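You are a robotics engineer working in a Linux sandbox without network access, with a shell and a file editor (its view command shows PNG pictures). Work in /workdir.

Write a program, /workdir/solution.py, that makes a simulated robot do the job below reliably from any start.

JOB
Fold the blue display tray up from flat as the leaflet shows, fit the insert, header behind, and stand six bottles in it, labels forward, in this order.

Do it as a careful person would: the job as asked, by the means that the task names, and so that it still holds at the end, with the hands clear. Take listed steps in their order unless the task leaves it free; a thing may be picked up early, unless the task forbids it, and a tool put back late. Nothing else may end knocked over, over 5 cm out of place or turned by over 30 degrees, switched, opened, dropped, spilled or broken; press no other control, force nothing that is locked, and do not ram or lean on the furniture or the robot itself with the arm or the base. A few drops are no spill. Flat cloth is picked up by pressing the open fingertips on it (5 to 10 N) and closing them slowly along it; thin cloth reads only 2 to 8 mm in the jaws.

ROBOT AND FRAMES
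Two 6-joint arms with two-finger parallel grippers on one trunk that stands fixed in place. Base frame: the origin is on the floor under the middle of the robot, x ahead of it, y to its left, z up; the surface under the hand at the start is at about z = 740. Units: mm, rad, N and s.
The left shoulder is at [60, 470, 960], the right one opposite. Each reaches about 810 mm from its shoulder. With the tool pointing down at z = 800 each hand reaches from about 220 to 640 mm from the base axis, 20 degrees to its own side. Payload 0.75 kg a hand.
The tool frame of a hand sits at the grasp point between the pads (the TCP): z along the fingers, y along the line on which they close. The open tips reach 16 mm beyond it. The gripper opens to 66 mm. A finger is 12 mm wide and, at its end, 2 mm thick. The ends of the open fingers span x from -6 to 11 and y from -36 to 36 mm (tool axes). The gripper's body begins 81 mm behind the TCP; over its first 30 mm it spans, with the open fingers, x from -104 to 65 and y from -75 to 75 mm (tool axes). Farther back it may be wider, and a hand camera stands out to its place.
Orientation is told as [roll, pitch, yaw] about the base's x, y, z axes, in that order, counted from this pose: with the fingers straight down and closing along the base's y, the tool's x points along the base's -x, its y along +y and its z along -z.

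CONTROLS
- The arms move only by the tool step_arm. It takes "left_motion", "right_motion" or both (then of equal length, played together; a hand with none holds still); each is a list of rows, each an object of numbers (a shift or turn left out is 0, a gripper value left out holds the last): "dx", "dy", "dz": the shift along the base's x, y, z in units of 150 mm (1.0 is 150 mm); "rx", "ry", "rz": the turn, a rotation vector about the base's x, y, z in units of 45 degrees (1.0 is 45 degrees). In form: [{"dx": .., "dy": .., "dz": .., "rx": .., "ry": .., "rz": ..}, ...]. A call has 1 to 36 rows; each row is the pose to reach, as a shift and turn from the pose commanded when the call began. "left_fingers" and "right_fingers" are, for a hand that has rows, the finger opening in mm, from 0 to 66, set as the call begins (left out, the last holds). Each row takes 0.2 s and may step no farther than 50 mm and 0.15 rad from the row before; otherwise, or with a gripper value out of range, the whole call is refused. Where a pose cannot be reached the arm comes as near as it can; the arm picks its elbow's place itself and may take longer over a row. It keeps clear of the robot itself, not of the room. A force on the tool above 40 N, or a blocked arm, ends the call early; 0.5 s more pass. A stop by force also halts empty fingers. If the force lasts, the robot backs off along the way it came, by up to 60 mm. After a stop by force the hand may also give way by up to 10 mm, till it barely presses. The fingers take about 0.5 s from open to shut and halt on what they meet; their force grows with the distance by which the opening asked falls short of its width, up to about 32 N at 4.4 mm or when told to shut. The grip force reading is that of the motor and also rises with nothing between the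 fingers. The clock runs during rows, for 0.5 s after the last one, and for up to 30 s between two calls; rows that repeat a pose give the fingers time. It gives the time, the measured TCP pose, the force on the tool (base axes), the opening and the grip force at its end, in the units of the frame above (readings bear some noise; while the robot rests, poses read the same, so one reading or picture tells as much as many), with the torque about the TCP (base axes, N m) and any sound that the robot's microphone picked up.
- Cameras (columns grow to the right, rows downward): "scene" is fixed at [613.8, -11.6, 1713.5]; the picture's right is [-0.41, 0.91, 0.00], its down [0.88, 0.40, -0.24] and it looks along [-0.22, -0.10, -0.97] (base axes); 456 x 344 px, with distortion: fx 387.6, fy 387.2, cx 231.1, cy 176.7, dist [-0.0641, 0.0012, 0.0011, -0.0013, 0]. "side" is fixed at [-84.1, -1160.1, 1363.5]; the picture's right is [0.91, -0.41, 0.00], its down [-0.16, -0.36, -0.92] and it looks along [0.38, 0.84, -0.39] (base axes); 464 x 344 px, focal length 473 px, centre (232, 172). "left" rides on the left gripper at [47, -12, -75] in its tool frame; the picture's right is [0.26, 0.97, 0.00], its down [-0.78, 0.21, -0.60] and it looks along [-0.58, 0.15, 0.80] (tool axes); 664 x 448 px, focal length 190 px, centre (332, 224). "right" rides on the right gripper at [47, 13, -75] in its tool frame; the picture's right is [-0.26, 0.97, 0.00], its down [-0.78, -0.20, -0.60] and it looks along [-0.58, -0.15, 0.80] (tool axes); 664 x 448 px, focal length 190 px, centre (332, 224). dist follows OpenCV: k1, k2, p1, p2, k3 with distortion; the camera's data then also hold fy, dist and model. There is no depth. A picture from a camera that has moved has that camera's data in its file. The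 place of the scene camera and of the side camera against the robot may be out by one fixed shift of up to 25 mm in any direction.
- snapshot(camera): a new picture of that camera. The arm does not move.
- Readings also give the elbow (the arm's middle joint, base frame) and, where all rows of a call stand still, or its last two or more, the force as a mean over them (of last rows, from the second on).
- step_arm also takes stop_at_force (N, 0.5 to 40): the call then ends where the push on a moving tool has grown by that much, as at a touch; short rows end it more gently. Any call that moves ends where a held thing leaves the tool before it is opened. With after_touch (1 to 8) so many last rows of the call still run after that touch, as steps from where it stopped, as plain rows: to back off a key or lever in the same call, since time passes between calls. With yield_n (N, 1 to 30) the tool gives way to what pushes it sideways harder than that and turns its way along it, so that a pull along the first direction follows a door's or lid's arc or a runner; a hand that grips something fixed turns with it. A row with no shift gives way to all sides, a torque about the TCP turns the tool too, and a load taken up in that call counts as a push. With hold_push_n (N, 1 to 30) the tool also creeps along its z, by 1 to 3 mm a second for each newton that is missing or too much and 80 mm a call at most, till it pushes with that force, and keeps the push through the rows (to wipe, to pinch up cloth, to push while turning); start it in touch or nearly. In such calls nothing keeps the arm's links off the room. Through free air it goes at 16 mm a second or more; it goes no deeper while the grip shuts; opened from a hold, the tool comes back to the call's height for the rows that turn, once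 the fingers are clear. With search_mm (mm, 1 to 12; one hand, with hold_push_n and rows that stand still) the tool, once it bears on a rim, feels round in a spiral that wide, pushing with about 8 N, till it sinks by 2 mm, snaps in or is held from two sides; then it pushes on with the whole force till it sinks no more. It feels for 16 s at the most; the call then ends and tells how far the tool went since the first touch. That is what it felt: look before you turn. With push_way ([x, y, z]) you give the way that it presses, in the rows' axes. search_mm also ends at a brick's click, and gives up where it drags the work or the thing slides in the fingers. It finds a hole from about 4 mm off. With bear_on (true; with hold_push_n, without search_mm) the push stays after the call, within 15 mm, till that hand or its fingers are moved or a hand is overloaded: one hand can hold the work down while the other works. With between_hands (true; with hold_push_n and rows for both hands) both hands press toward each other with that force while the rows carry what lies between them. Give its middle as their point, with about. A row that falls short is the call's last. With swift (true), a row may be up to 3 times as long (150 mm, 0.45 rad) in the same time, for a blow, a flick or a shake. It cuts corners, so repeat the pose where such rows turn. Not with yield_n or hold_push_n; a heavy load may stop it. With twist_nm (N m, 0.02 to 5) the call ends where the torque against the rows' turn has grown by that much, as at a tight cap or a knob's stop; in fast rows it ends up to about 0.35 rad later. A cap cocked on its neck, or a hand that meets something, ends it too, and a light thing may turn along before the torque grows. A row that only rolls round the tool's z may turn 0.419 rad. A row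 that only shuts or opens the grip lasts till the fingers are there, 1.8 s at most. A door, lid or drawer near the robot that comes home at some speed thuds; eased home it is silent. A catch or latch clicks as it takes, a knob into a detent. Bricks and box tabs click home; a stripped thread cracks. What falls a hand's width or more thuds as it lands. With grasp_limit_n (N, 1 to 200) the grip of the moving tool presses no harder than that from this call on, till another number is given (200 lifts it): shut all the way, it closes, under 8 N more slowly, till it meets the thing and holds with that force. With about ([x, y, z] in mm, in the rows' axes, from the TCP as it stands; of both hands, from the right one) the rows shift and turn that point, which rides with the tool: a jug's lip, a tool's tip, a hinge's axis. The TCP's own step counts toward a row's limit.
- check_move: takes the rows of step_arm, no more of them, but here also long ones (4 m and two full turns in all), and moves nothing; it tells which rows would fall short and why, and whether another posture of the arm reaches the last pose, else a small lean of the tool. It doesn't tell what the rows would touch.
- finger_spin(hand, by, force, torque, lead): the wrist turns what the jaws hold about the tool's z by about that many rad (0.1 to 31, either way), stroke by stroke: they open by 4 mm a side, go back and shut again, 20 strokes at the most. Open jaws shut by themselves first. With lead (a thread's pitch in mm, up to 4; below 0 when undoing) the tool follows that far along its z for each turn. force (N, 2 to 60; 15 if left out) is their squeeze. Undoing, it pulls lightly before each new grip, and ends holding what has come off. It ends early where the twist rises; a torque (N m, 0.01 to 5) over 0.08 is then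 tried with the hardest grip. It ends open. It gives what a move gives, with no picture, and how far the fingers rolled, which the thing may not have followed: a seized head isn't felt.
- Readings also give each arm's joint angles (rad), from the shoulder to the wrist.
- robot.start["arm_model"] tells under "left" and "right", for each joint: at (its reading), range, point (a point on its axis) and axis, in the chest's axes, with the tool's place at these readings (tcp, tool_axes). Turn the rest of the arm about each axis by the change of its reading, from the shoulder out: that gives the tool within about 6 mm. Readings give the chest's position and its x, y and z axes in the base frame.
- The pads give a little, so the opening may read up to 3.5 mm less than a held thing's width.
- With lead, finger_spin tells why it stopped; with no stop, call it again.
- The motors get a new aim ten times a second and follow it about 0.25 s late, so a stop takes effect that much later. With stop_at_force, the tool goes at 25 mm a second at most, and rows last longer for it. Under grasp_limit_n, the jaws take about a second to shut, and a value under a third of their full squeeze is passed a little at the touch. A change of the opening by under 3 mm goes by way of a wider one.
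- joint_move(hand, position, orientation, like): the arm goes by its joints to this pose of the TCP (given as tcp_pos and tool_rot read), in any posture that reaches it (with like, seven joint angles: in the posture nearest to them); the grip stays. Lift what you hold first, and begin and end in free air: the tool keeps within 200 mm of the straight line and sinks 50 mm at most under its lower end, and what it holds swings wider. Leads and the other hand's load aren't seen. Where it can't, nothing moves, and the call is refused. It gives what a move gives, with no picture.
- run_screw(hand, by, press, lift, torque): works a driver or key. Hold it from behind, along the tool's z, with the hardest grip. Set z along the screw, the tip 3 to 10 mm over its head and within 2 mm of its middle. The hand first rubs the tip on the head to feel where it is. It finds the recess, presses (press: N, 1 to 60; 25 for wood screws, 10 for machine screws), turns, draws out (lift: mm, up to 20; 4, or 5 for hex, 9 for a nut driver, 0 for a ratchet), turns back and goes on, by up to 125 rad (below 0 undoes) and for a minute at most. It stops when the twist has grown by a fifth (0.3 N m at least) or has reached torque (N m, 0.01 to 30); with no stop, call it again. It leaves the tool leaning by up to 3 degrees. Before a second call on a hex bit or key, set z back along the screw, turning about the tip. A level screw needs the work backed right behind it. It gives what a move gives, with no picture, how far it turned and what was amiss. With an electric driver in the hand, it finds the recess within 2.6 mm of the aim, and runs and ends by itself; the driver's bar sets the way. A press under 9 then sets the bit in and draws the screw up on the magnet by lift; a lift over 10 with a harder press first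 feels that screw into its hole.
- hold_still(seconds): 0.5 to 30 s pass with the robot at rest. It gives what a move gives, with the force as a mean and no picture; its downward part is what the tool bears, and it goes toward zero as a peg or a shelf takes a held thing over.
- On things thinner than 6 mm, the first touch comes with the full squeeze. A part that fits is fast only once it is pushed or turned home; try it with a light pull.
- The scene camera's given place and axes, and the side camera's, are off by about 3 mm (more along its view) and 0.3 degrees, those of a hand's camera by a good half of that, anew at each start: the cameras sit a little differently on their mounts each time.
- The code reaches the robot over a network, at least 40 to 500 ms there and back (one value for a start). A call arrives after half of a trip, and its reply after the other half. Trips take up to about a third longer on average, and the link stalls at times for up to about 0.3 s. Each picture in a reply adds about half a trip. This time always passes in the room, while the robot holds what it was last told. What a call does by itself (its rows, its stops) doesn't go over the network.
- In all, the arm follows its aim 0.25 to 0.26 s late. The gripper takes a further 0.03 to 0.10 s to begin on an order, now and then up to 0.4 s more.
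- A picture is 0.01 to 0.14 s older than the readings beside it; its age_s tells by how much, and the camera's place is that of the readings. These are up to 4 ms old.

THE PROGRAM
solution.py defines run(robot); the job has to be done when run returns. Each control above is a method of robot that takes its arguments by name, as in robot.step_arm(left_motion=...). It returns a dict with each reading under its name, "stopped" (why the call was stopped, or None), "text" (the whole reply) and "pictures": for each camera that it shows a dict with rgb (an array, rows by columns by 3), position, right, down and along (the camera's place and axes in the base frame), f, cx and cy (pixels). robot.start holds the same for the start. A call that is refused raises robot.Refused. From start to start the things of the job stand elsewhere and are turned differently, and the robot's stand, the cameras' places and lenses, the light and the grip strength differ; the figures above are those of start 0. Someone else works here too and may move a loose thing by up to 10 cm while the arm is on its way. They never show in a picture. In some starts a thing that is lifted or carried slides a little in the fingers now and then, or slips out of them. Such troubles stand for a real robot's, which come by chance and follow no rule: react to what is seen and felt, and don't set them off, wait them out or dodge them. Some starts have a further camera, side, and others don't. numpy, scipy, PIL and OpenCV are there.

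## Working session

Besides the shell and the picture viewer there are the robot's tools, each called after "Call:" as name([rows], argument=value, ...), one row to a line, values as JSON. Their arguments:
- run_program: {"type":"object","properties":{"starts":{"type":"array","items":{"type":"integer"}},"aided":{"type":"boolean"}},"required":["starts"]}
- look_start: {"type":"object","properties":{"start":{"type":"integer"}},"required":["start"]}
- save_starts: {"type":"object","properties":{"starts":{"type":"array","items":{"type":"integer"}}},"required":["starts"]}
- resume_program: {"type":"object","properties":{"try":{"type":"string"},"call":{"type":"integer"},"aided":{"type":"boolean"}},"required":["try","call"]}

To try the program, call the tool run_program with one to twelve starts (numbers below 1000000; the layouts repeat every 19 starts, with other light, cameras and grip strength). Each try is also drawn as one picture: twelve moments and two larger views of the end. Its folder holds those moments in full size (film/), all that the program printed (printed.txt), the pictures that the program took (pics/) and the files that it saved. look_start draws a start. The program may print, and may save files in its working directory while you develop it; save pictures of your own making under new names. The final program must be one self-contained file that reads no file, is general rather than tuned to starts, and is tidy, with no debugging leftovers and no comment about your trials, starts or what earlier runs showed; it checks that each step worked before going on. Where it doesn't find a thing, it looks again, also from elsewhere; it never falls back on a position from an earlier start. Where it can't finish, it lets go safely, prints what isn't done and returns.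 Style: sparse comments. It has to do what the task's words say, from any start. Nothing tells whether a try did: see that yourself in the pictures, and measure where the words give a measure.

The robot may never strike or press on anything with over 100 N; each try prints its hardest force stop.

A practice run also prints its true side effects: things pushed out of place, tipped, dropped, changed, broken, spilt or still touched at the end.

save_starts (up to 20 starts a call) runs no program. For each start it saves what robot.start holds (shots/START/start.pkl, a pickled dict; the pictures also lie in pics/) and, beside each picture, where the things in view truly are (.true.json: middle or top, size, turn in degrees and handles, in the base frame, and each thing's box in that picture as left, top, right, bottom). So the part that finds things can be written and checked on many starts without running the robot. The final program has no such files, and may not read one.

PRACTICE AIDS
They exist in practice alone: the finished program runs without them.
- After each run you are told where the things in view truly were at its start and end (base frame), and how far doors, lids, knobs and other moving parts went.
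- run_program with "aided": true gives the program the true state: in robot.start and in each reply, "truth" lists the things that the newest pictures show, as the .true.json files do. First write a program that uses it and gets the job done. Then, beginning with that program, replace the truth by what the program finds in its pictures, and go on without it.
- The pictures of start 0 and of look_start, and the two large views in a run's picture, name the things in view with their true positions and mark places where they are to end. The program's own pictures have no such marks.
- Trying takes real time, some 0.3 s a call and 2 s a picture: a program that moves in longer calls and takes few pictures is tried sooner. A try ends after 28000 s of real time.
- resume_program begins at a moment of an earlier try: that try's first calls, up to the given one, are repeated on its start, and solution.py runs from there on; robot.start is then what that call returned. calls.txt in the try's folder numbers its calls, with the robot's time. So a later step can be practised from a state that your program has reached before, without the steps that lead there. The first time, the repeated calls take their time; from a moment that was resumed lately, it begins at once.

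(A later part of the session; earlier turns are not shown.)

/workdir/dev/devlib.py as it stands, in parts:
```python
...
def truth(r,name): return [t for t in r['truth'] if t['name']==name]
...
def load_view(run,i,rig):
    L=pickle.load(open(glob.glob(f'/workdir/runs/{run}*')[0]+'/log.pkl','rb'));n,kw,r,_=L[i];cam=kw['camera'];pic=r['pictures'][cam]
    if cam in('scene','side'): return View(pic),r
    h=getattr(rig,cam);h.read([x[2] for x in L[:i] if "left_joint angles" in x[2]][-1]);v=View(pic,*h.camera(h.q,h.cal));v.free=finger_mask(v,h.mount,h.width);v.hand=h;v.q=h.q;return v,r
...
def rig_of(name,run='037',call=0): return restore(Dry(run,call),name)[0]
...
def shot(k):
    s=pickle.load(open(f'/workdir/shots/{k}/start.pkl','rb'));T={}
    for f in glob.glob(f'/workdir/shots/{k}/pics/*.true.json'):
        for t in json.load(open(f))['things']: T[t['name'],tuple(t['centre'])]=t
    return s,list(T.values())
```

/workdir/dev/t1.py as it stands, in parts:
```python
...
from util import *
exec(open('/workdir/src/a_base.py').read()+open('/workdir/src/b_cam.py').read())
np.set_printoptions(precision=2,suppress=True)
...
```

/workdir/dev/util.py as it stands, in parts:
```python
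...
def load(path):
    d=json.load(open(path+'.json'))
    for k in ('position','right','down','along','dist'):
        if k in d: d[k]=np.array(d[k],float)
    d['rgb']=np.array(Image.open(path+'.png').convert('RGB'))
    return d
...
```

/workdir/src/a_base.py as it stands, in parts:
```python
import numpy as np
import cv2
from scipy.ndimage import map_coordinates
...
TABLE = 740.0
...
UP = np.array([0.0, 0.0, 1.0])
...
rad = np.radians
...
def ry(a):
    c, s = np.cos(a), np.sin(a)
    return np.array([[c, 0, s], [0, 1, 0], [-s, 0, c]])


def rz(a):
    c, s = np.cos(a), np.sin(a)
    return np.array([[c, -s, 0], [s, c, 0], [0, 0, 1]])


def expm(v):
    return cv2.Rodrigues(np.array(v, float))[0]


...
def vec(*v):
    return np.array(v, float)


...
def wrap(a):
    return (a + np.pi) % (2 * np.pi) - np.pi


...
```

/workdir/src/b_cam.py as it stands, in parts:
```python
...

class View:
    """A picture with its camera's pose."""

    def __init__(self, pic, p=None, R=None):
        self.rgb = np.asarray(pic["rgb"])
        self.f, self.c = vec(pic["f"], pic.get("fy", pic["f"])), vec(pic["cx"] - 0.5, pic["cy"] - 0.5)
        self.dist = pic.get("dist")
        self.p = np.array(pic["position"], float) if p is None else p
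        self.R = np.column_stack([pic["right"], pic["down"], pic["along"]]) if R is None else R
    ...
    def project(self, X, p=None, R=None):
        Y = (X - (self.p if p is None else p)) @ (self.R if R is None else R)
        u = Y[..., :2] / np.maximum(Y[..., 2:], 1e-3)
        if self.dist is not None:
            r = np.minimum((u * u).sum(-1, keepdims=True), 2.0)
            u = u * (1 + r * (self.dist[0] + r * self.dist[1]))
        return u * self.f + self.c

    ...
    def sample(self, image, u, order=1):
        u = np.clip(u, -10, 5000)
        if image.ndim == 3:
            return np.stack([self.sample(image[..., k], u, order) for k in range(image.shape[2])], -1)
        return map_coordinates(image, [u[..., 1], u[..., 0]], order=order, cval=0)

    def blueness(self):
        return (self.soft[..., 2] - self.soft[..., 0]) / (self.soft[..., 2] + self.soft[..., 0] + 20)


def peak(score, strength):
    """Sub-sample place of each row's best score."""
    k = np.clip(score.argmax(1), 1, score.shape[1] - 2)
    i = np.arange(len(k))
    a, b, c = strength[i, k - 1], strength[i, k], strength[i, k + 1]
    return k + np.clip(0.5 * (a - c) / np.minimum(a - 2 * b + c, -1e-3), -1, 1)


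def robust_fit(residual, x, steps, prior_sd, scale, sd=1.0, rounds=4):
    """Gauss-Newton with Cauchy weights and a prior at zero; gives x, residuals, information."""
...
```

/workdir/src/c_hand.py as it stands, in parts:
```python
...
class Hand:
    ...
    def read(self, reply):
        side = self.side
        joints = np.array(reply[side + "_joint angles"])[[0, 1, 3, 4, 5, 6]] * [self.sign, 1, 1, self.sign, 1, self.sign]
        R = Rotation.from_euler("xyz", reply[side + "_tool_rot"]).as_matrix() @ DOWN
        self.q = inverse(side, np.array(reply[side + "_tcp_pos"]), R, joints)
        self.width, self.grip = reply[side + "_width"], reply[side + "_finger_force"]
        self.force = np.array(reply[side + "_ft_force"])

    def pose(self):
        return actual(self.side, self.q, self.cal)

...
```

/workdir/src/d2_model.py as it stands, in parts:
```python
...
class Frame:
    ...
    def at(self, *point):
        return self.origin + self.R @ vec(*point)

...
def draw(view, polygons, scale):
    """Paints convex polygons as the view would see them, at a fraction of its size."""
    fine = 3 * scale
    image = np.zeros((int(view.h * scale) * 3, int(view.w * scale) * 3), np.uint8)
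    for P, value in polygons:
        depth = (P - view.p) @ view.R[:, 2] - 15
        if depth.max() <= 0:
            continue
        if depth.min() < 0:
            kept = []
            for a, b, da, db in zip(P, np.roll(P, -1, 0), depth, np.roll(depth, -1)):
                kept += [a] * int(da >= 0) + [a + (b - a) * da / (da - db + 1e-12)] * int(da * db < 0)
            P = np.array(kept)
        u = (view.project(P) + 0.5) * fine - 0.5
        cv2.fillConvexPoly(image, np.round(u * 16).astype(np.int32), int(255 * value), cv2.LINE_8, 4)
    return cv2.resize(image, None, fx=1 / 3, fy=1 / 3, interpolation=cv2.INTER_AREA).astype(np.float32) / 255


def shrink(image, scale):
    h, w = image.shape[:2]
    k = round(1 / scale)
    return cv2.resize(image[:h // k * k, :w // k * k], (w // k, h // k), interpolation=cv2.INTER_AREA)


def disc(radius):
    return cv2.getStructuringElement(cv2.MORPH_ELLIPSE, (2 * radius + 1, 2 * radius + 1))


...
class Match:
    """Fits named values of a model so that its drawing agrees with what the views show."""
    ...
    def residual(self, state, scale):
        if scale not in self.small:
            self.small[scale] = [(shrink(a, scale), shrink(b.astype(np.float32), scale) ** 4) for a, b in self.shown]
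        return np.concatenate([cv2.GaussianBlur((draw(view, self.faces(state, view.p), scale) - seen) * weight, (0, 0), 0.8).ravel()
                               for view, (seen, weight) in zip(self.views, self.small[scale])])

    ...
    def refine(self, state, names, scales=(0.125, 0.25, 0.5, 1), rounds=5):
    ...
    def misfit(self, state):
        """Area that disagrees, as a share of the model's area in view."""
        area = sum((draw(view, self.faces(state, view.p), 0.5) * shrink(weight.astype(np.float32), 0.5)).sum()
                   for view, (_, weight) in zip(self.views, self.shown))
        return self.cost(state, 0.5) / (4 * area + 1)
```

View /workdir/pics/sheet.png

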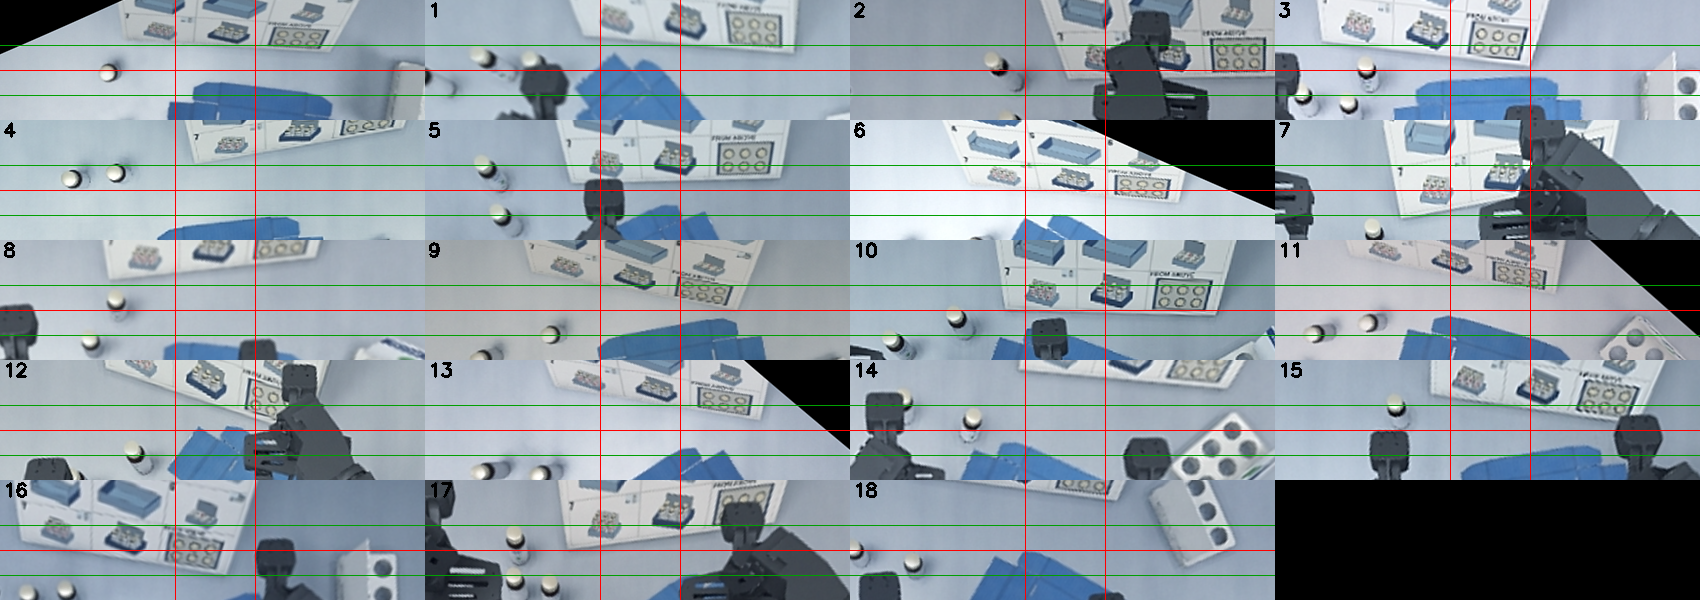

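```bash
cd /workdir; grep -h see runs/036*/out.txt | cut -c1-120; python3 - <<'E'
s=open('src/b_cam.py').read()
s=s.replace('''    def blueness(self):
        return (self.soft[..., 2] - self.soft[..., 0]) / (self.soft[..., 2] + self.soft[..., 0] + 20)
''','''    def at(self, image, X):
        """The image's values at these points of the room; 0 where they are not in view."""
        u = np.round(self.project(X)).clip(-1, 5000).astype(int)
        seen = (u >= 0).all(-1) & (u < (self.w, self.h)).all(-1)
        return (image * self.free)[u[..., 1] * seen, u[..., 0] * seen] * seen

    def crop(self, X, margin):
        part, u = copy.copy(self), self.project(X)
        low = np.clip(u.min(0) - margin, 0, (self.w - 16, self.h - 16)).astype(int)
        high = np.clip(u.max(0) + margin, low + 16, (self.w, self.h)).astype(int)
        box = slice(low[1], high[1]), slice(low[0], high[0])
        part.rgb, part.soft, part.free, part.c = self.rgb[box], self.soft[box], self.free[box], self.c - low
        part.w, part.h, part.table = *(high - low), self.table
        return part

    @functools.cached_property
    def table(self):
        """The colour of the bare table."""
        X = grid((280, 620), (-560, 520), 10, TABLE).reshape(-1, 3)
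        colours = np.stack([self.at(self.soft[..., k], X) for k in range(3)], 1)
        colours = colours[(colours[:, 0] > 90) & (colours[:, 2] < 1.5 * colours[:, 0])]
        return np.median(colours, 0) if len(colours) > 20 else vec(170, 180, 200)

    def blueness(self):
        return (self.soft[..., 2] - self.soft[..., 0]) / (self.soft[..., 2] + self.soft[..., 0] + 20)

    def warmth(self):
        return (self.table[2] - self.table[0]) / (self.table[2] + self.table[0] + 20) - self.blueness()

    def greenness(self):
        r, g, b = np.moveaxis(self.soft / self.table, -1, 0)
        return ramp((g - np.maximum(r, b)) / (g + 0.1), 0.05, 0.22)
''')
s=s.replace('''class View:''','''def ramp(v, low, high):
    return np.clip((v - low) / (high - low), 0, 1)


def grid(xs, ys, step, z):
    x, y = np.meshgrid(np.arange(*xs, step), np.arange(*ys, step), indexing="ij")
    return np.stack([x, y, np.full(x.shape, z)], -1).astype(float)


def circle(radius, count, z=0.0):
    a = np.arange(count) * 2 * np.pi / count
    return np.c_[radius * np.cos(a), radius * np.sin(a), np.full(count, z)]


class View:''')
open('src/b_cam.py','w').write(s)
s=open('src/a_base.py').read()
s=s.replace("import numpy as np\n","import copy\nimport functools\n\nimport numpy as np\n",1)
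open('src/a_base.py','w').write(s)
s=open('src/d2_model.py').read()
s=s.replace("cv2.fillConvexPoly(image, np.round(u * 16).astype(np.int32),","cv2.fillConvexPoly(image, cv2.convexHull(np.round(u * 16).astype(np.int32)),")
s=s.replace("self.small[scale] = [(shrink(a, scale), shrink(b.astype(np.float32), scale) ** 4)","self.small[scale] = [(shrink(a.astype(np.float32), scale), shrink(b.astype(np.float32), scale) ** 4)")
open('src/d2_model.py','w').write(s)
E
cat > src/d3_things.py <<'E'


# ---------------------------------------------------------------- bottles

TALL, RADIUS = 96.0, 17.5
BOTTLE = [([(14.5, 0), (17, 2), (17.5, 9)], 1), ([(17.6, 9), (17.6, 68.3)], 0),
          ([(17.5, 68.3), (17, 72), (15, 75.5), (11.8, 78)], 1), ([(11.6, 78), (11.6, 82)], 1), ([(14, 82), (14, 95), (13, 96)], 0)]
BOTTLE = [(np.vstack([circle(r, 28, z - TALL / 2) for r, z in rings]), value) for rings, value in BOTTLE]


def standing(x, y, floor=0.0):
    return dict(x=x, y=y, z=TABLE + floor + TALL / 2, yaw=0.0, tilt=0.0)


def middle(bottle):
    return vec(bottle["x"], bottle["y"], bottle["z"])


def axes(bottle):
    return rz(bottle["yaw"]) @ ry(bottle["tilt"])


def bottle_faces(bottle, eye):
    """Hulls in drawing order, each with 1 for dark glass."""
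    p, R = middle(bottle), axes(bottle)
    level = (eye - p) @ R[:, 2]
    parts = sorted(BOTTLE, key=lambda part: -abs(np.clip(level, part[0][0, 2], part[0][-1, 2]) - level))
    return [(P @ R.T + p, value) for P, value in parts]


def glass(view):
    return ramp(view.soft[..., 2] / view.table[2], 0.72, 0.25) * ramp(view.blueness(), 0.32, 0.2)


def bottle_score(view, X, axis):
    """How much the view looks like a bottle with its middle at each of the points X."""
    facing = view.p - X
    facing -= (facing @ axis)[..., None] * axis
    facing /= np.linalg.norm(facing, axis=-1, keepdims=True) + 1e-9
    beside = np.cross(axis, facing)

    def on(image, *spots):
        return np.array([view.at(image, X + axis * (z - TALL / 2) + r * (np.cos(a) * facing + np.sin(a) * beside))
                         for r, a, z in spots])

    dark, cream = glass(view), ramp(view.warmth(), 0.02, 0.07) * ramp(view.soft[..., 0] / view.table[0], 0.5, 0.7)
    top = [(0, 0, 94)] + [(9, a, 94) for a in (0, 1.57, -1.57, 3.14)] if axis[2] > 0.5 else [(14, a, z) for a in (-0.7, 0, 0.7) for z in (86, 92)]
    shoulder = on(dark, *[(16.6, a, 72.5) for a in (-1.2, -0.8, -0.4, 0, 0.4, 0.8, 1.2)]).mean(0)
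    label = on(dark, *[(17.5, a, z) for a in (-0.6, 0.6) for z in (20, 55)]).mean(0)
    around = on(dark, (25, 1.57, 75), (25, -1.57, 75)).mean(0)
    return (shoulder - on(dark, *top).mean(0) - 0.5 * around - 0.5 * label).clip(0) * on(cream, *top).mean(0)


def spot_bottles(view, xs=(200, 700), ys=(-250, 580), floor=0.0, lying=False):
    """Scores and rough poses of what looks like bottles, the best first."""
    X = grid(xs, ys, 2.0 + lying, TABLE + floor + (RADIUS if lying else TALL / 2))
    ways = np.arange(0, 6.28, 0.2618) if lying else [0.0]
    scores = np.array([bottle_score(view, X, rz(a) @ vec(1, 0, 0) if lying else UP) for a in ways])
    score, found = cv2.GaussianBlur(scores.max(0), (0, 0), 0.8), []
    while score.max() > 0.12:
        k = np.unravel_index(score.argmax(), score.shape)
        found.append((score[k], dict(zip("xyz", X[k]), yaw=ways[scores[:, k[0], k[1]].argmax()], tilt=lying * np.pi / 2)))
        score[np.linalg.norm(X - X[k], axis=-1) < 30] = 0
    return found


def fit_bottle(view, bottle, names=("x", "y")):
    """The pose that best explains the dark glass in the view, and the misfit."""
    hull = np.vstack([P for P, _ in bottle_faces(bottle, view.p)])
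    part = view.crop(hull, 24)
    for scales, reach in (((0.5,), 12), ((1,), 3)):
        hull = np.vstack([P for P, _ in bottle_faces(bottle, view.p)])
        near = cv2.dilate(draw(part, [(hull, 1)], 1), disc(reach))
        match = Match([part], lambda v: (glass(v), v.free * near), bottle_faces)
        bottle = match.refine(bottle, names, scales, 8)
    return bottle, match.misfit(bottle)


def label_heading(view, bottle):
    """The way in which the label's green dot faces, if it is in view."""
    p, R = middle(bottle), axes(bottle)
    eye = (view.p - p) @ R
    span = np.arccos(min(RADIUS / np.hypot(*eye[:2]), 1)) - 0.1
    angles = np.arctan2(eye[1], eye[0]) + np.linspace(-span, span, 81)
    X = np.array([[(RADIUS * np.cos(a), RADIUS * np.sin(a), z - TALL / 2) for a in angles] for z in np.arange(24, 43.0)])
    green = view.at(view.greenness(), X @ R.T + p).sum(0)
    if span < 0.3 or green.sum() * span * RADIUS / 40 < 10:
        return None
    a = green @ angles / green.sum()
    way = R @ vec(np.cos(a), np.sin(a), 0)
    return np.arctan2(way[1], way[0])


# ---------------------------------------------------------------- the insert

DECK, HEADER_Y, HEADER_TOP, HOLE = 20.0, 50.3, 125.0, 18.5
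HOLES = np.array([(x, y, DECK) for y in (19.8, -28.3) for x in (54, 0, -54)])
SLAB = np.array([(x * a, y * b, z) for x, y in ((83, 50.5), (78, 55.5)) for a in (1, -1) for b in (1, -1) for z in (0, DECK)])
HEADER = np.array([(x, HEADER_Y + y, z) for x in (75, -75) for y in (1, -1) for z in (DECK, HEADER_TOP)])


def spot_insert(view, xs=(220, 760), ys=(-760, -100), floor=0.0):
    """The score and rough pose of what looks most like the insert."""
    step, pad = 3.0, 108
    xs, ys = (xs[0] - pad, xs[1] + pad), (ys[0] - pad, ys[1] + pad)

    def plane(image, z):
        return view.at(image, grid(xs, ys, step, TABLE + floor + z)).astype(np.float32)

    def mean(image, kernel):
        return cv2.filter2D(image, -1, kernel / kernel.sum())

    radius = np.hypot(*np.mgrid[-8:9, -8:9]) * step
    red, warm = plane(view.soft[..., 0], DECK), ramp(view.warmth(), 0.01, 0.05) * ramp(view.soft[..., 0] / view.table[0], 0.6, 0.8)
    rim = cv2.erode(cv2.blur(red, (2, 2)), ((radius > 21.5) & (radius < 24)).astype(np.uint8))
    hole = ramp(1 - mean(red, 1.0 * (radius < 16)) / (rim + 1), 0.0, 0.25) * (rim > 0.5 * view.table[0])
    band = ramp(view.blueness(), 0.15, 0.3)
    cues = [(hole, HOLES, 1.0), (plane(warm, DECK), [(x, y) for x in (-77, -27, 27, 77) for y in (-50, -4, 44)], 0.2),
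            (plane(band, 111), [(x, HEADER_Y) for x in (-70, -25, 25, 70)], 0.25),
            (plane(view.greenness(), 63.5), [(0, HEADER_Y)], 1.5),
            (plane(warm, 115), [(x, HEADER_Y) for x in (-68, -25, 25, 68)], 0.25)]
    k, best = int(pad / step), (0.0, None)
    h, w = red.shape[0] - 2 * k, red.shape[1] - 2 * k
    for yaw in np.arange(-np.pi, np.pi, rad(4)):
        score = np.zeros((h, w), np.float32)
        for image, points, weight in cues:
            for i, j in np.round(np.array(points)[:, :2] @ rz(yaw)[:2, :2].T / step).astype(int) + k:
                score += weight * image[i:i + h, j:j + w]
        score = cv2.blur(score, (3, 3))
        if score.max() > best[0]:
            i, j = np.unravel_index(score.argmax(), score.shape)
            best = score.max(), (vec(xs[0] + pad + i * step, ys[0] + pad + j * step, TABLE + floor), rz(yaw))
    return best


def fit_insert(view, pose, slack=(20, 20, 0.01, 1e-4, 1e-4, 0.2), reaches=(7, 4, 2.5, 2), holes=range(6)):
    """Fits the rims of the holes; gives the pose and how many rims' worth of edge agrees."""
    p0, R0 = pose
    N = np.tile(circle(1, 32), (len(holes), 1))
    P, x = np.repeat(HOLES[list(holes)], 32, 0) + N * HOLE, np.zeros(6)

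    def seen(x, P):
        return view.project(P @ (R0 @ expm(x[3:])).T + p0 + R0 @ x[:3])

    eye = (view.p - p0) @ R0
    cross = P + (eye - P) * ((HEADER_Y - P[:, 1:2]) / (eye[1] - P[:, 1:2] + 1e-9))
    hidden = (eye[1] > HEADER_Y) & (abs(cross[:, 0]) < 80) & (cross[:, 2] < HEADER_TOP + 12)
    for reach in reaches:
        u = seen(x, P)
        t = seen(x, P + np.cross(UP, N) * 0.5) - u
        n = np.c_[t[:, 1], -t[:, 0]] / np.linalg.norm(t, axis=1)[:, None]
        n *= np.sign(((seen(x, P + N * 0.5) - u) * n).sum(1))[:, None]
        line = u[:, None] + n[:, None] * np.arange(-reach - 2, reach + 2.1, 0.5)[:, None]
        red, free = view.sample(view.soft[..., 0], line), view.sample(view.free, line)
        rise = red[:, 5:-3] - red[:, 3:-5]
        score = rise * (red[:, 8:] > 1.12 * red[:, :-8]) * (free[:, 8:] * free[:, :-8] > 0.9)
        ok = (score.max(1) > 4) & ~hidden
        if ok.sum() < 24:
            return pose, 0.0
        goal = u + n * (0.5 * peak(score, rise) - reach)[:, None]
        x, r, _ = robust_fit(lambda x: ((seen(x, P) - goal) * n).sum(1)[ok], x, [0.01] * 3 + [1e-5] * 3, vec(*slack), reach / 4)
    return (p0 + R0 @ x[:3], R0 @ expm(x[3:])), (abs(r) < 0.7).sum() / 32


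def heading(R):
    return np.arctan2(R[1, 0], R[0, 0])
E
cat > dev/an19.py <<'E'
exec(open('/workdir/dev/devlib.py').read())
for k in range(19):
    s,T=shot(k);v=View(s['pictures']['scene']);B=np.array([t['centre'][:2] for t in T if 'bottle' in t['name']]);t0=time.time()
    F=spot_bottles(v);t1=time.time()
    print(k,' '.join('%.2f/%.0f'%(c,np.linalg.norm(B-middle(b)[:2],axis=1).min()) for c,b in F),end=' | ')
    c,(p,R)=spot_insert(v);I=[t for t in T if 'insert' in t['name']][0]
    print('%.1f'%c,p[:2]-I['centre'][:2],'%.0f'%np.degrees(wrap(heading(R)-rad(I['yaw']))),'%.1f %.1f'%(t1-t0,time.time()-t1))
rig=rig_of('e')
for i in (2,4,6,8):
    v,r=load_view('043',i,rig);T=truth(r,'syrup bottle');B=np.array([t['centre'][:2] for t in T])
    for c,b in spot_bottles(v):
        t0=time.time();b,m=fit_bottle(v,b);j=np.linalg.norm(B-middle(b)[:2],axis=1).argmin();h=label_heading(v,b)
        print(i,'%.2f %.3f'%(c,m),B[j],middle(b)[:2]-B[j],h and round(np.degrees(wrap(h-rad(T[j]['yaw']-90)))),'%.2f'%(time.time()-t0))
for i in (10,12,14,16,19,22):
    v,r=load_view('043',i,rig);c,pose=spot_insert(v);(p,R),n=fit_insert(v,pose);print(i,'%.1f'%c,pose[0],p,'%.1f %.1f'%(np.degrees(heading(R)),n))
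E
python3 dev/an19.py
```

```text
2 see 386.8 -82.8 -90.7 b=-1.6 0.0021 |  @385,-87,741 -91 t0
31 see 384.1 -84.5 -92.2 b=14.6 0.0026 |  @382,-88,741 -93 t0
43 see 407.8 -86.1 -92.3 b=84.3 0.0020 |  @406,-90,741 -93 t0
45 see 407.5 -86.1 -92.2 b=84.3 0.0024 |  @406,-90,741 -93 t0
71 see 407.5 -86.7 -92.5 b=84.3 f=19.6 0.0022 |  @406,-91,741 -93 t0
83 see 393.4 -84.8 -92.4 b=84.3 f=79.9 0.0025 |  @392,-89,741 -93 t0
92 see 392.8 -84.1 -92.3 b=84.3 f=80.2 0.0021 |  @392,-88,741 -93 t0
106 see 378.7 -88.2 -102.1 b=84.2 f=81.1 rbe=10.2 rfe=-1.7 0.0010 | fw=80 bw=84 rbe=10 @378,-92,741 -103 t0
0 0.58/18 0.51/16 0.46/17 0.36/13 0.34/15 | 3.7 [  7. -40.] -2 0.3 0.1
1 0.59/15 0.59/14 0.51/14 0.42/14 0.14/15 | 5.7 [11. 14.] 1 0.3 0.1
2 0.83/13 0.82/15 0.78/10 0.77/13 0.77/12 0.76/11 0.21/223 | 5.5 [-11.   0.] 1 0.3 0.1
3 0.67/8 0.59/10 0.43/8 0.35/13 0.22/6 | 4.7 [-11.  -3.] 2 0.3 0.1
4 0.74/13 0.71/13 0.71/13 0.70/11 0.66/11 0.62/11 | 6.5 [ 13. -18.] -180 0.3 0.1
5 0.74/0 0.74/2 0.74/1 0.73/2 0.69/0 0.57/2 | 6.3 [0. 4.] 1 0.3 0.1
6 0.33/6 0.32/9 0.26/7 0.26/7 0.24/7 0.22/6 | 3.6 [10.  1.] 2 0.3 0.1
7 0.87/13 0.83/13 0.81/13 0.81/12 0.79/13 0.65/13 0.13/392 | 7.5 [-14.  -3.] 2 0.3 0.1
8 0.48/9 0.39/9 0.16/180 | 7.0 [-8. 18.] 0 0.3 0.1
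9 0.42/13 0.39/14 0.38/13 0.37/13 0.31/13 0.29/11 | 5.6 [  3. -11.] 0 0.3 0.1
10 0.84/8 0.83/8 0.82/7 0.79/8 0.65/8 | 7.7 [-5.  5.] -2 0.3 0.1
11 0.31/15 0.27/16 0.26/15 0.25/16 0.21/15 0.21/14 | 4.5 [ 8. -5.] 0 0.3 0.1
12 0.69/8 0.56/7 0.55/7 0.34/8 | 5.3 [-3.  2.] 0 0.3 0.1
13 0.67/6 0.66/7 0.66/7 0.65/7 0.64/6 0.58/9 | 4.8 [ 3. 11.] -180 0.3 0.1
14 0.59/9 0.35/11 0.33/9 0.29/10 0.15/8 0.15/9 | 6.7 [ 4. 23.] 178 0.4 0.1
15 0.75/9 0.43/9 0.17/9 0.13/8 | 4.9 [ 24. -48.] -2 0.3 0.1
16 0.51/16 0.47/15 0.45/16 0.32/12 0.27/17 0.19/13 | 4.9 [-14.  17.] -1 0.3 0.1
17 0.76/9 0.76/9 0.67/9 0.64/9 0.62/9 0.51/7 0.16/253 | 3.1 [342. 178.] 142 0.3 0.1
18 0.59/11 0.49/12 0.43/9 0.36/11 0.12/11 | 4.5 [-13.  12.] -1 0.3 0.1
2 0.95 0.566 [388. 225.] [-8.5  5.4] None 0.01
2 0.75 0.182 [357. 319.] [-1.2  1.4] 1 0.02
2 0.70 0.729 [388. 225.] [-16.6  -4.8] None 0.02
2 0.65 0.567 [324. 217.] [10.6  2.4] None 0.02
2 0.61 1.008 [580. 168.] [-102.9 -410.5] None 0.01
2 0.57 0.877 [515. 201.] [ -78.2 -232.6] None 0.01
2 0.57 1.053 [324. 217.] [  -9.3 -174.6] None 0.02
2 0.56 0.924 [580. 168.] [-136.7 -231.7] None 0.02
2 0.56 1.162 [324. 217.] [ -14.7 -205.7] None 0.01
2 0.55 0.901 [580. 168.] [-107.5 -376.3] None 0.01
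2 0.55 0.820 [324. 217.] [  8.5 -46.4] None 0.01
2 0.54 0.775 [515. 201.] [ -87. -195.] None 0.01
2 0.53 0.892 [388. 225.] [-12. -42.] None 0.02
2 0.53 0.559 [324. 217.] [10.7  4.3] None 0.02
2 0.52 1.379 [324. 217.] [ -23.  -249.6] None 0.02
2 0.52 1.273 [324. 217.] [ -29.5 -283.7] None 0.02
2 0.50 1.074 [324. 217.] [ -37.5 -319. ] None 0.01
2 0.50 1.363 [324. 217.] [ -34.3 -348.2] None 0.01
2 0.48 0.462 [388. 225.] [-25.9  37.4] None 0.02
2 0.47 0.969 [580. 168.] [-113.  -352.5] None 0.01
2 0.46 1.202 [324. 217.] [   6.2 -125.5] None 0.01
2 0.46 1.106 [324. 217.] [ -39.6 -384.3] None 0.01
2 0.45 0.984 [580. 168.] [-134.2 -270.6] None 0.01
2 0.45 0.838 [388. 225.] [  30.6 -182. ] None 0.01
2 0.44 0.900 [324. 217.] [  9.1 -66.9] None 0.01
2 0.43 0.371 [388. 225.] [-3.8 -7.3] None 0.02
2 0.41 1.267 [388. 225.] [  -7.6 -106.8] None 0.02
2 0.41 1.179 [580. 168.] [-121.3 -305.7] None 0.01
2 0.40 0.789 [388. 225.] [  25.  -153.9] None 0.01
2 0.40 1.997 [324. 217.] [  58.7 -219.6] None 0.01
2 0.40 1.469 [388. 225.] [  -7.6 -137.1] None 0.01
2 0.39 1.591 [324. 217.] [ -48.7 -466.3] None 0.01
2 0.38 0.180 [357. 319.] [-0.9 -7.9] 0 0.02
2 0.38 1.702 [388. 225.] [   3.9 -193.2] None 0.01
2 0.38 2.426 [324. 217.] [  66.4 -278.5] None 0.01
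2 0.38 1.389 [324. 217.] [ -46. -411.] None 0.01
2 0.34 1.067 [388. 225.] [-12.1 -62.1] None 0.02
2 0.33 1.925 [324. 217.] [  50.  -233.3] None 0.01
2 0.33 0.234 [357. 319.] [-8.2 -0.5] -32 0.03
2 0.33 1.601 [324. 217.] [  40.1 -156.7] None 0.02
2 0.30 1.791 [324. 217.] [  46.4 -209.1] None 0.01
2 0.28 1.394 [324. 217.] [  41.2 -106.8] None 0.01
2 0.27 2.144 [324. 217.] [  44. -273.] None 0.01
2 0.24 2.275 [515. 201.] [-114.7 -275.3] None 0.01
2 0.23 0.640 [388. 225.] [  20.7 -116.2] None 0.01
2 0.19 0.572 [388. 225.] [  9.9 -67.3] None 0.02
2 0.17 0.723 [357. 319.] [ 4.2 32.5] None 0.01
2 0.17 0.541 [388. 225.] [-3.6 -1.3] None 0.02
2 0.16 2.245 [580. 168.] [-171.7 -272.7] None 0.01
2 0.15 0.580 [388. 225.] [  21.  -127.3] None 0.01
2 0.14 0.801 [324. 217.] [  0.2 -97.8] None 0.01
2 0.13 0.807 [580. 168.] [-132.4 -255.8] None 0.01
2 0.13 0.505 [388. 225.] [-3.2 -1.6] None 0.02
4 0.88 0.036 [357. 319.] [-1.7  3.8] None 0.02
4 0.86 0.046 [388. 225.] [-1.2  2.1] 0 0.01
4 0.80 0.073 [515. 201.] [0.7 3.8] 1 0.01
4 0.57 0.363 [580. 168.] [5.6 1.4] None 0.02
4 0.13 2.754 [580. 168.] [15.7  4.7] None 0.02
6 0.84 0.036 [515. 201.] [-1.4  4.8] None 0.01
6 0.83 0.056 [580. 168.] [-0.2  4.6] None 0.01
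6 0.81 0.041 [532. 288.] [-2.7  4.9] None 0.01
6 0.69 0.019 [324. 217.] [-2.9  3.1] None 0.01
6 0.63 0.029 [388. 225.] [-2.8  3.1] None 0.01
6 0.31 0.068 [357. 319.] [-2.8  4. ] None 0.01
6 0.13 0.322 [580. 168.] [ 51.7 -68.2] None 0.01
8 0.63 0.050 [532. 288.] [-2.4  5.1] None 0.02
8 0.53 0.080 [388. 225.] [-4.1  2.6] 3 0.02
8 0.38 0.494 [580. 168.] [0.2 0.2] None 0.02
8 0.32 0.430 [515. 201.] [-0.5  5.7] 13 0.03
8 0.22 0.074 [324. 217.] [-4.8  2.6] None 0.02
8 0.17 0.442 [580. 168.] [ 0.2 -0. ] None 0.02
10 5.6 [ 520. -427.  740.] [ 520.4 -427.8  740. ] 2.2 6.0
12 6.3 [ 520. -430.  740.] [ 520.5 -428.6  740. ] 2.1 5.8
14 7.4 [ 520. -427.  740.] [ 520.5 -427.3  740. ] 2.3 6.0
16 0.7 [ 502. -661.  740.] [ 510.1 -666.7  740. ] 36.5 0.4
19 6.5 [ 520. -424.  740.] [ 520.5 -424.9  740. ] 2.2 5.1
22 0.3 [ 220. -595.  740.] [ 217.8 -606.4  740. ] -118.1 0.6
```

```bash
cd /workdir; grep -n "def drag" -A14 dev/fold2.py; grep -h "!!" runs/*/out.txt | sed 's/^ *!! [0-9]* //' | cut -c1-170 | sed 's/[0-9.-]\+/#/g' | sort | uniq -c | sort -rn | head -12; python3 - <<'E'
import pickle
L=pickle.load(open('/workdir/runs/041_start3/log.pkl','rb'));r=L[28][2];print([k for k in r if k not in('truth',)]);print(r['text'][-400:])
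L=pickle.load(open('/workdir/runs/042_start3/log.pkl','rb'));r=L[8][2];print(r['stopped'],r['text'][:500])
E
```

```text
79:def drag(rig,H,pose,goal):
80-    for k in range(4):
81-        F,G=Fr(pose),Fr(goal);R=lambda F:tool(F.yaw+np.pi/2);at=lambda F,z:(F.w(0,0,z)-R(F)@TIP,R(F))
82-        rig.move(H,*H.swing(*at(F,90)),fingers=66,learn=True);pose=refit(H,pose);F=Fr(pose)
83-        if np.linalg.norm((pose-goal)*[1,1,200])<7 or k==3: return pose
84-        rig.move(H,at(F,8),learn=True);rig.move(H,at(F,1.8),rest=0);H.bear((0,0,-12),TIP);rig.move(H,at(F,1.8),rest=0)
85-        rig.move(H,at(G,1.8),step=10);got=H.point()-G.w(0,0,0);H.bear();p,Rn=H.pose();rig.move(H,(p+UP*10,Rn));pose=goal+[*got[:2],0]
     16 None ['stops so far: #, the hardest at # N']
     12 stopped in row # (right hand): the force on the tool passed its limit at # N (the readings are from after the stop); the commanded pose is now the measured one ['stopped
      8 None ['right hand out of reach, approached as far as the arm can: row # (row #: joint # at its end (# is at the shoulder); short by # mm and # rad)']
      7 None ["right hand out of reach, approached as far as the arm can: row # (row #: the arm would meet the robot's body; short by # mm and # rad)"]
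      3 stopped in row # (right hand): the force on the tool passed its limit at # N (the readings are from after the stop); the commanded pose is now the measured one ['stops s
      3 stopped in row # (right hand): the force on the tool passed its limit at # N (the readings are from after the stop); the commanded pose is now the measured one ['right h
      2 stopped in row # (left hand): the force on the tool passed its limit at # N (the readings are from after the stop); the commanded pose is now the measured one ['stopped 
      2 None ["right hand out of reach, approached as far as the arm can: row # (row #: the arm would meet the robot's body; short by # mm and # rad)", 'stops so far: #, t
      1 stopped in row # (right hand): the held thing left the tool; the commanded pose is now the measured one ['stopped in row # (right hand): the held thing left the tool; the
      1 stopped in row # (right hand): the force on the tool passed its limit at # N (the readings are from after the stop); the commanded pose is now the measured one ["right h
      1 None ['right hand out of reach, approached as far as the arm can: row # (row #: joint # at its end (# is at the shoulder); short by # mm and # rad)', 'stops so far: 
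      1 None ["right hand out of reach, approached as far as the arm can: row # (row #: the arm would meet the robot's body; short by # mm and # rad)", 'stops so far: #, the 
['stopped', 'text', 'time', 'left_tcp_pos', 'left_tool_rot', 'left_ft_force', 'left_mean force', 'left_ft_torque', 'left_width', 'left_finger_force', 'left_joint angles', 'left_elbow', 'right_tcp_pos', 'right_tool_rot', 'right_ft_force', 'right_mean force', 'right_ft_torque', 'right_width', 'right_finger_force', 'right_joint angles', 'right_elbow', "right joints allow a turn about the tool's z of", 'chest position', 'chest axes', 'heard', 'pictures']
 [-1.73, -1.15, 11.95]
right_ft_torque: [-0.07, 0.13, 0.03]
right_width: 6.1
right_finger_force: 7.6
right_joint angles: [0.754, 0.6, 0.0, 1.747, -0.129, 0.74, 0.915]
right_elbow: [221.6, -320.7, 1174.9]
right joints allow a turn about the tool's z of: [2.094, -3.84]
chest position: [-0.5, 0.1, 960.1]
chest axes: [[1.0, 0.0, 0.0003], [0.0, 1.0, -0.0001], [-0.0003, 0.0001, 1.0]]
heard: click, click
None time: 304.1
left_tcp_pos: [512.2, 301.0, 889.0]
left_tool_rot: [-0.059, -0.78, -0.246]
left_ft_force: [0.3, -1.2, 0.7]
left_ft_torque: [0.08, 0.01, 0.0]
left_width: 66.0
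left_finger_force: 0.1
left_joint angles: [0.368, 0.229, 0.0, 2.108, -0.81, 0.037, 0.895]
left_elbow: [178.1, 424.6, 1238.7]
left hand out of reach, approached as far as the arm can: row 15 (row 15: the arm can't take that pose from this posture; short by 29.0 mm and 0.017 rad)
right_tcp_pos: [390.1, -198.6, 883.2]
right_tool_ro
```

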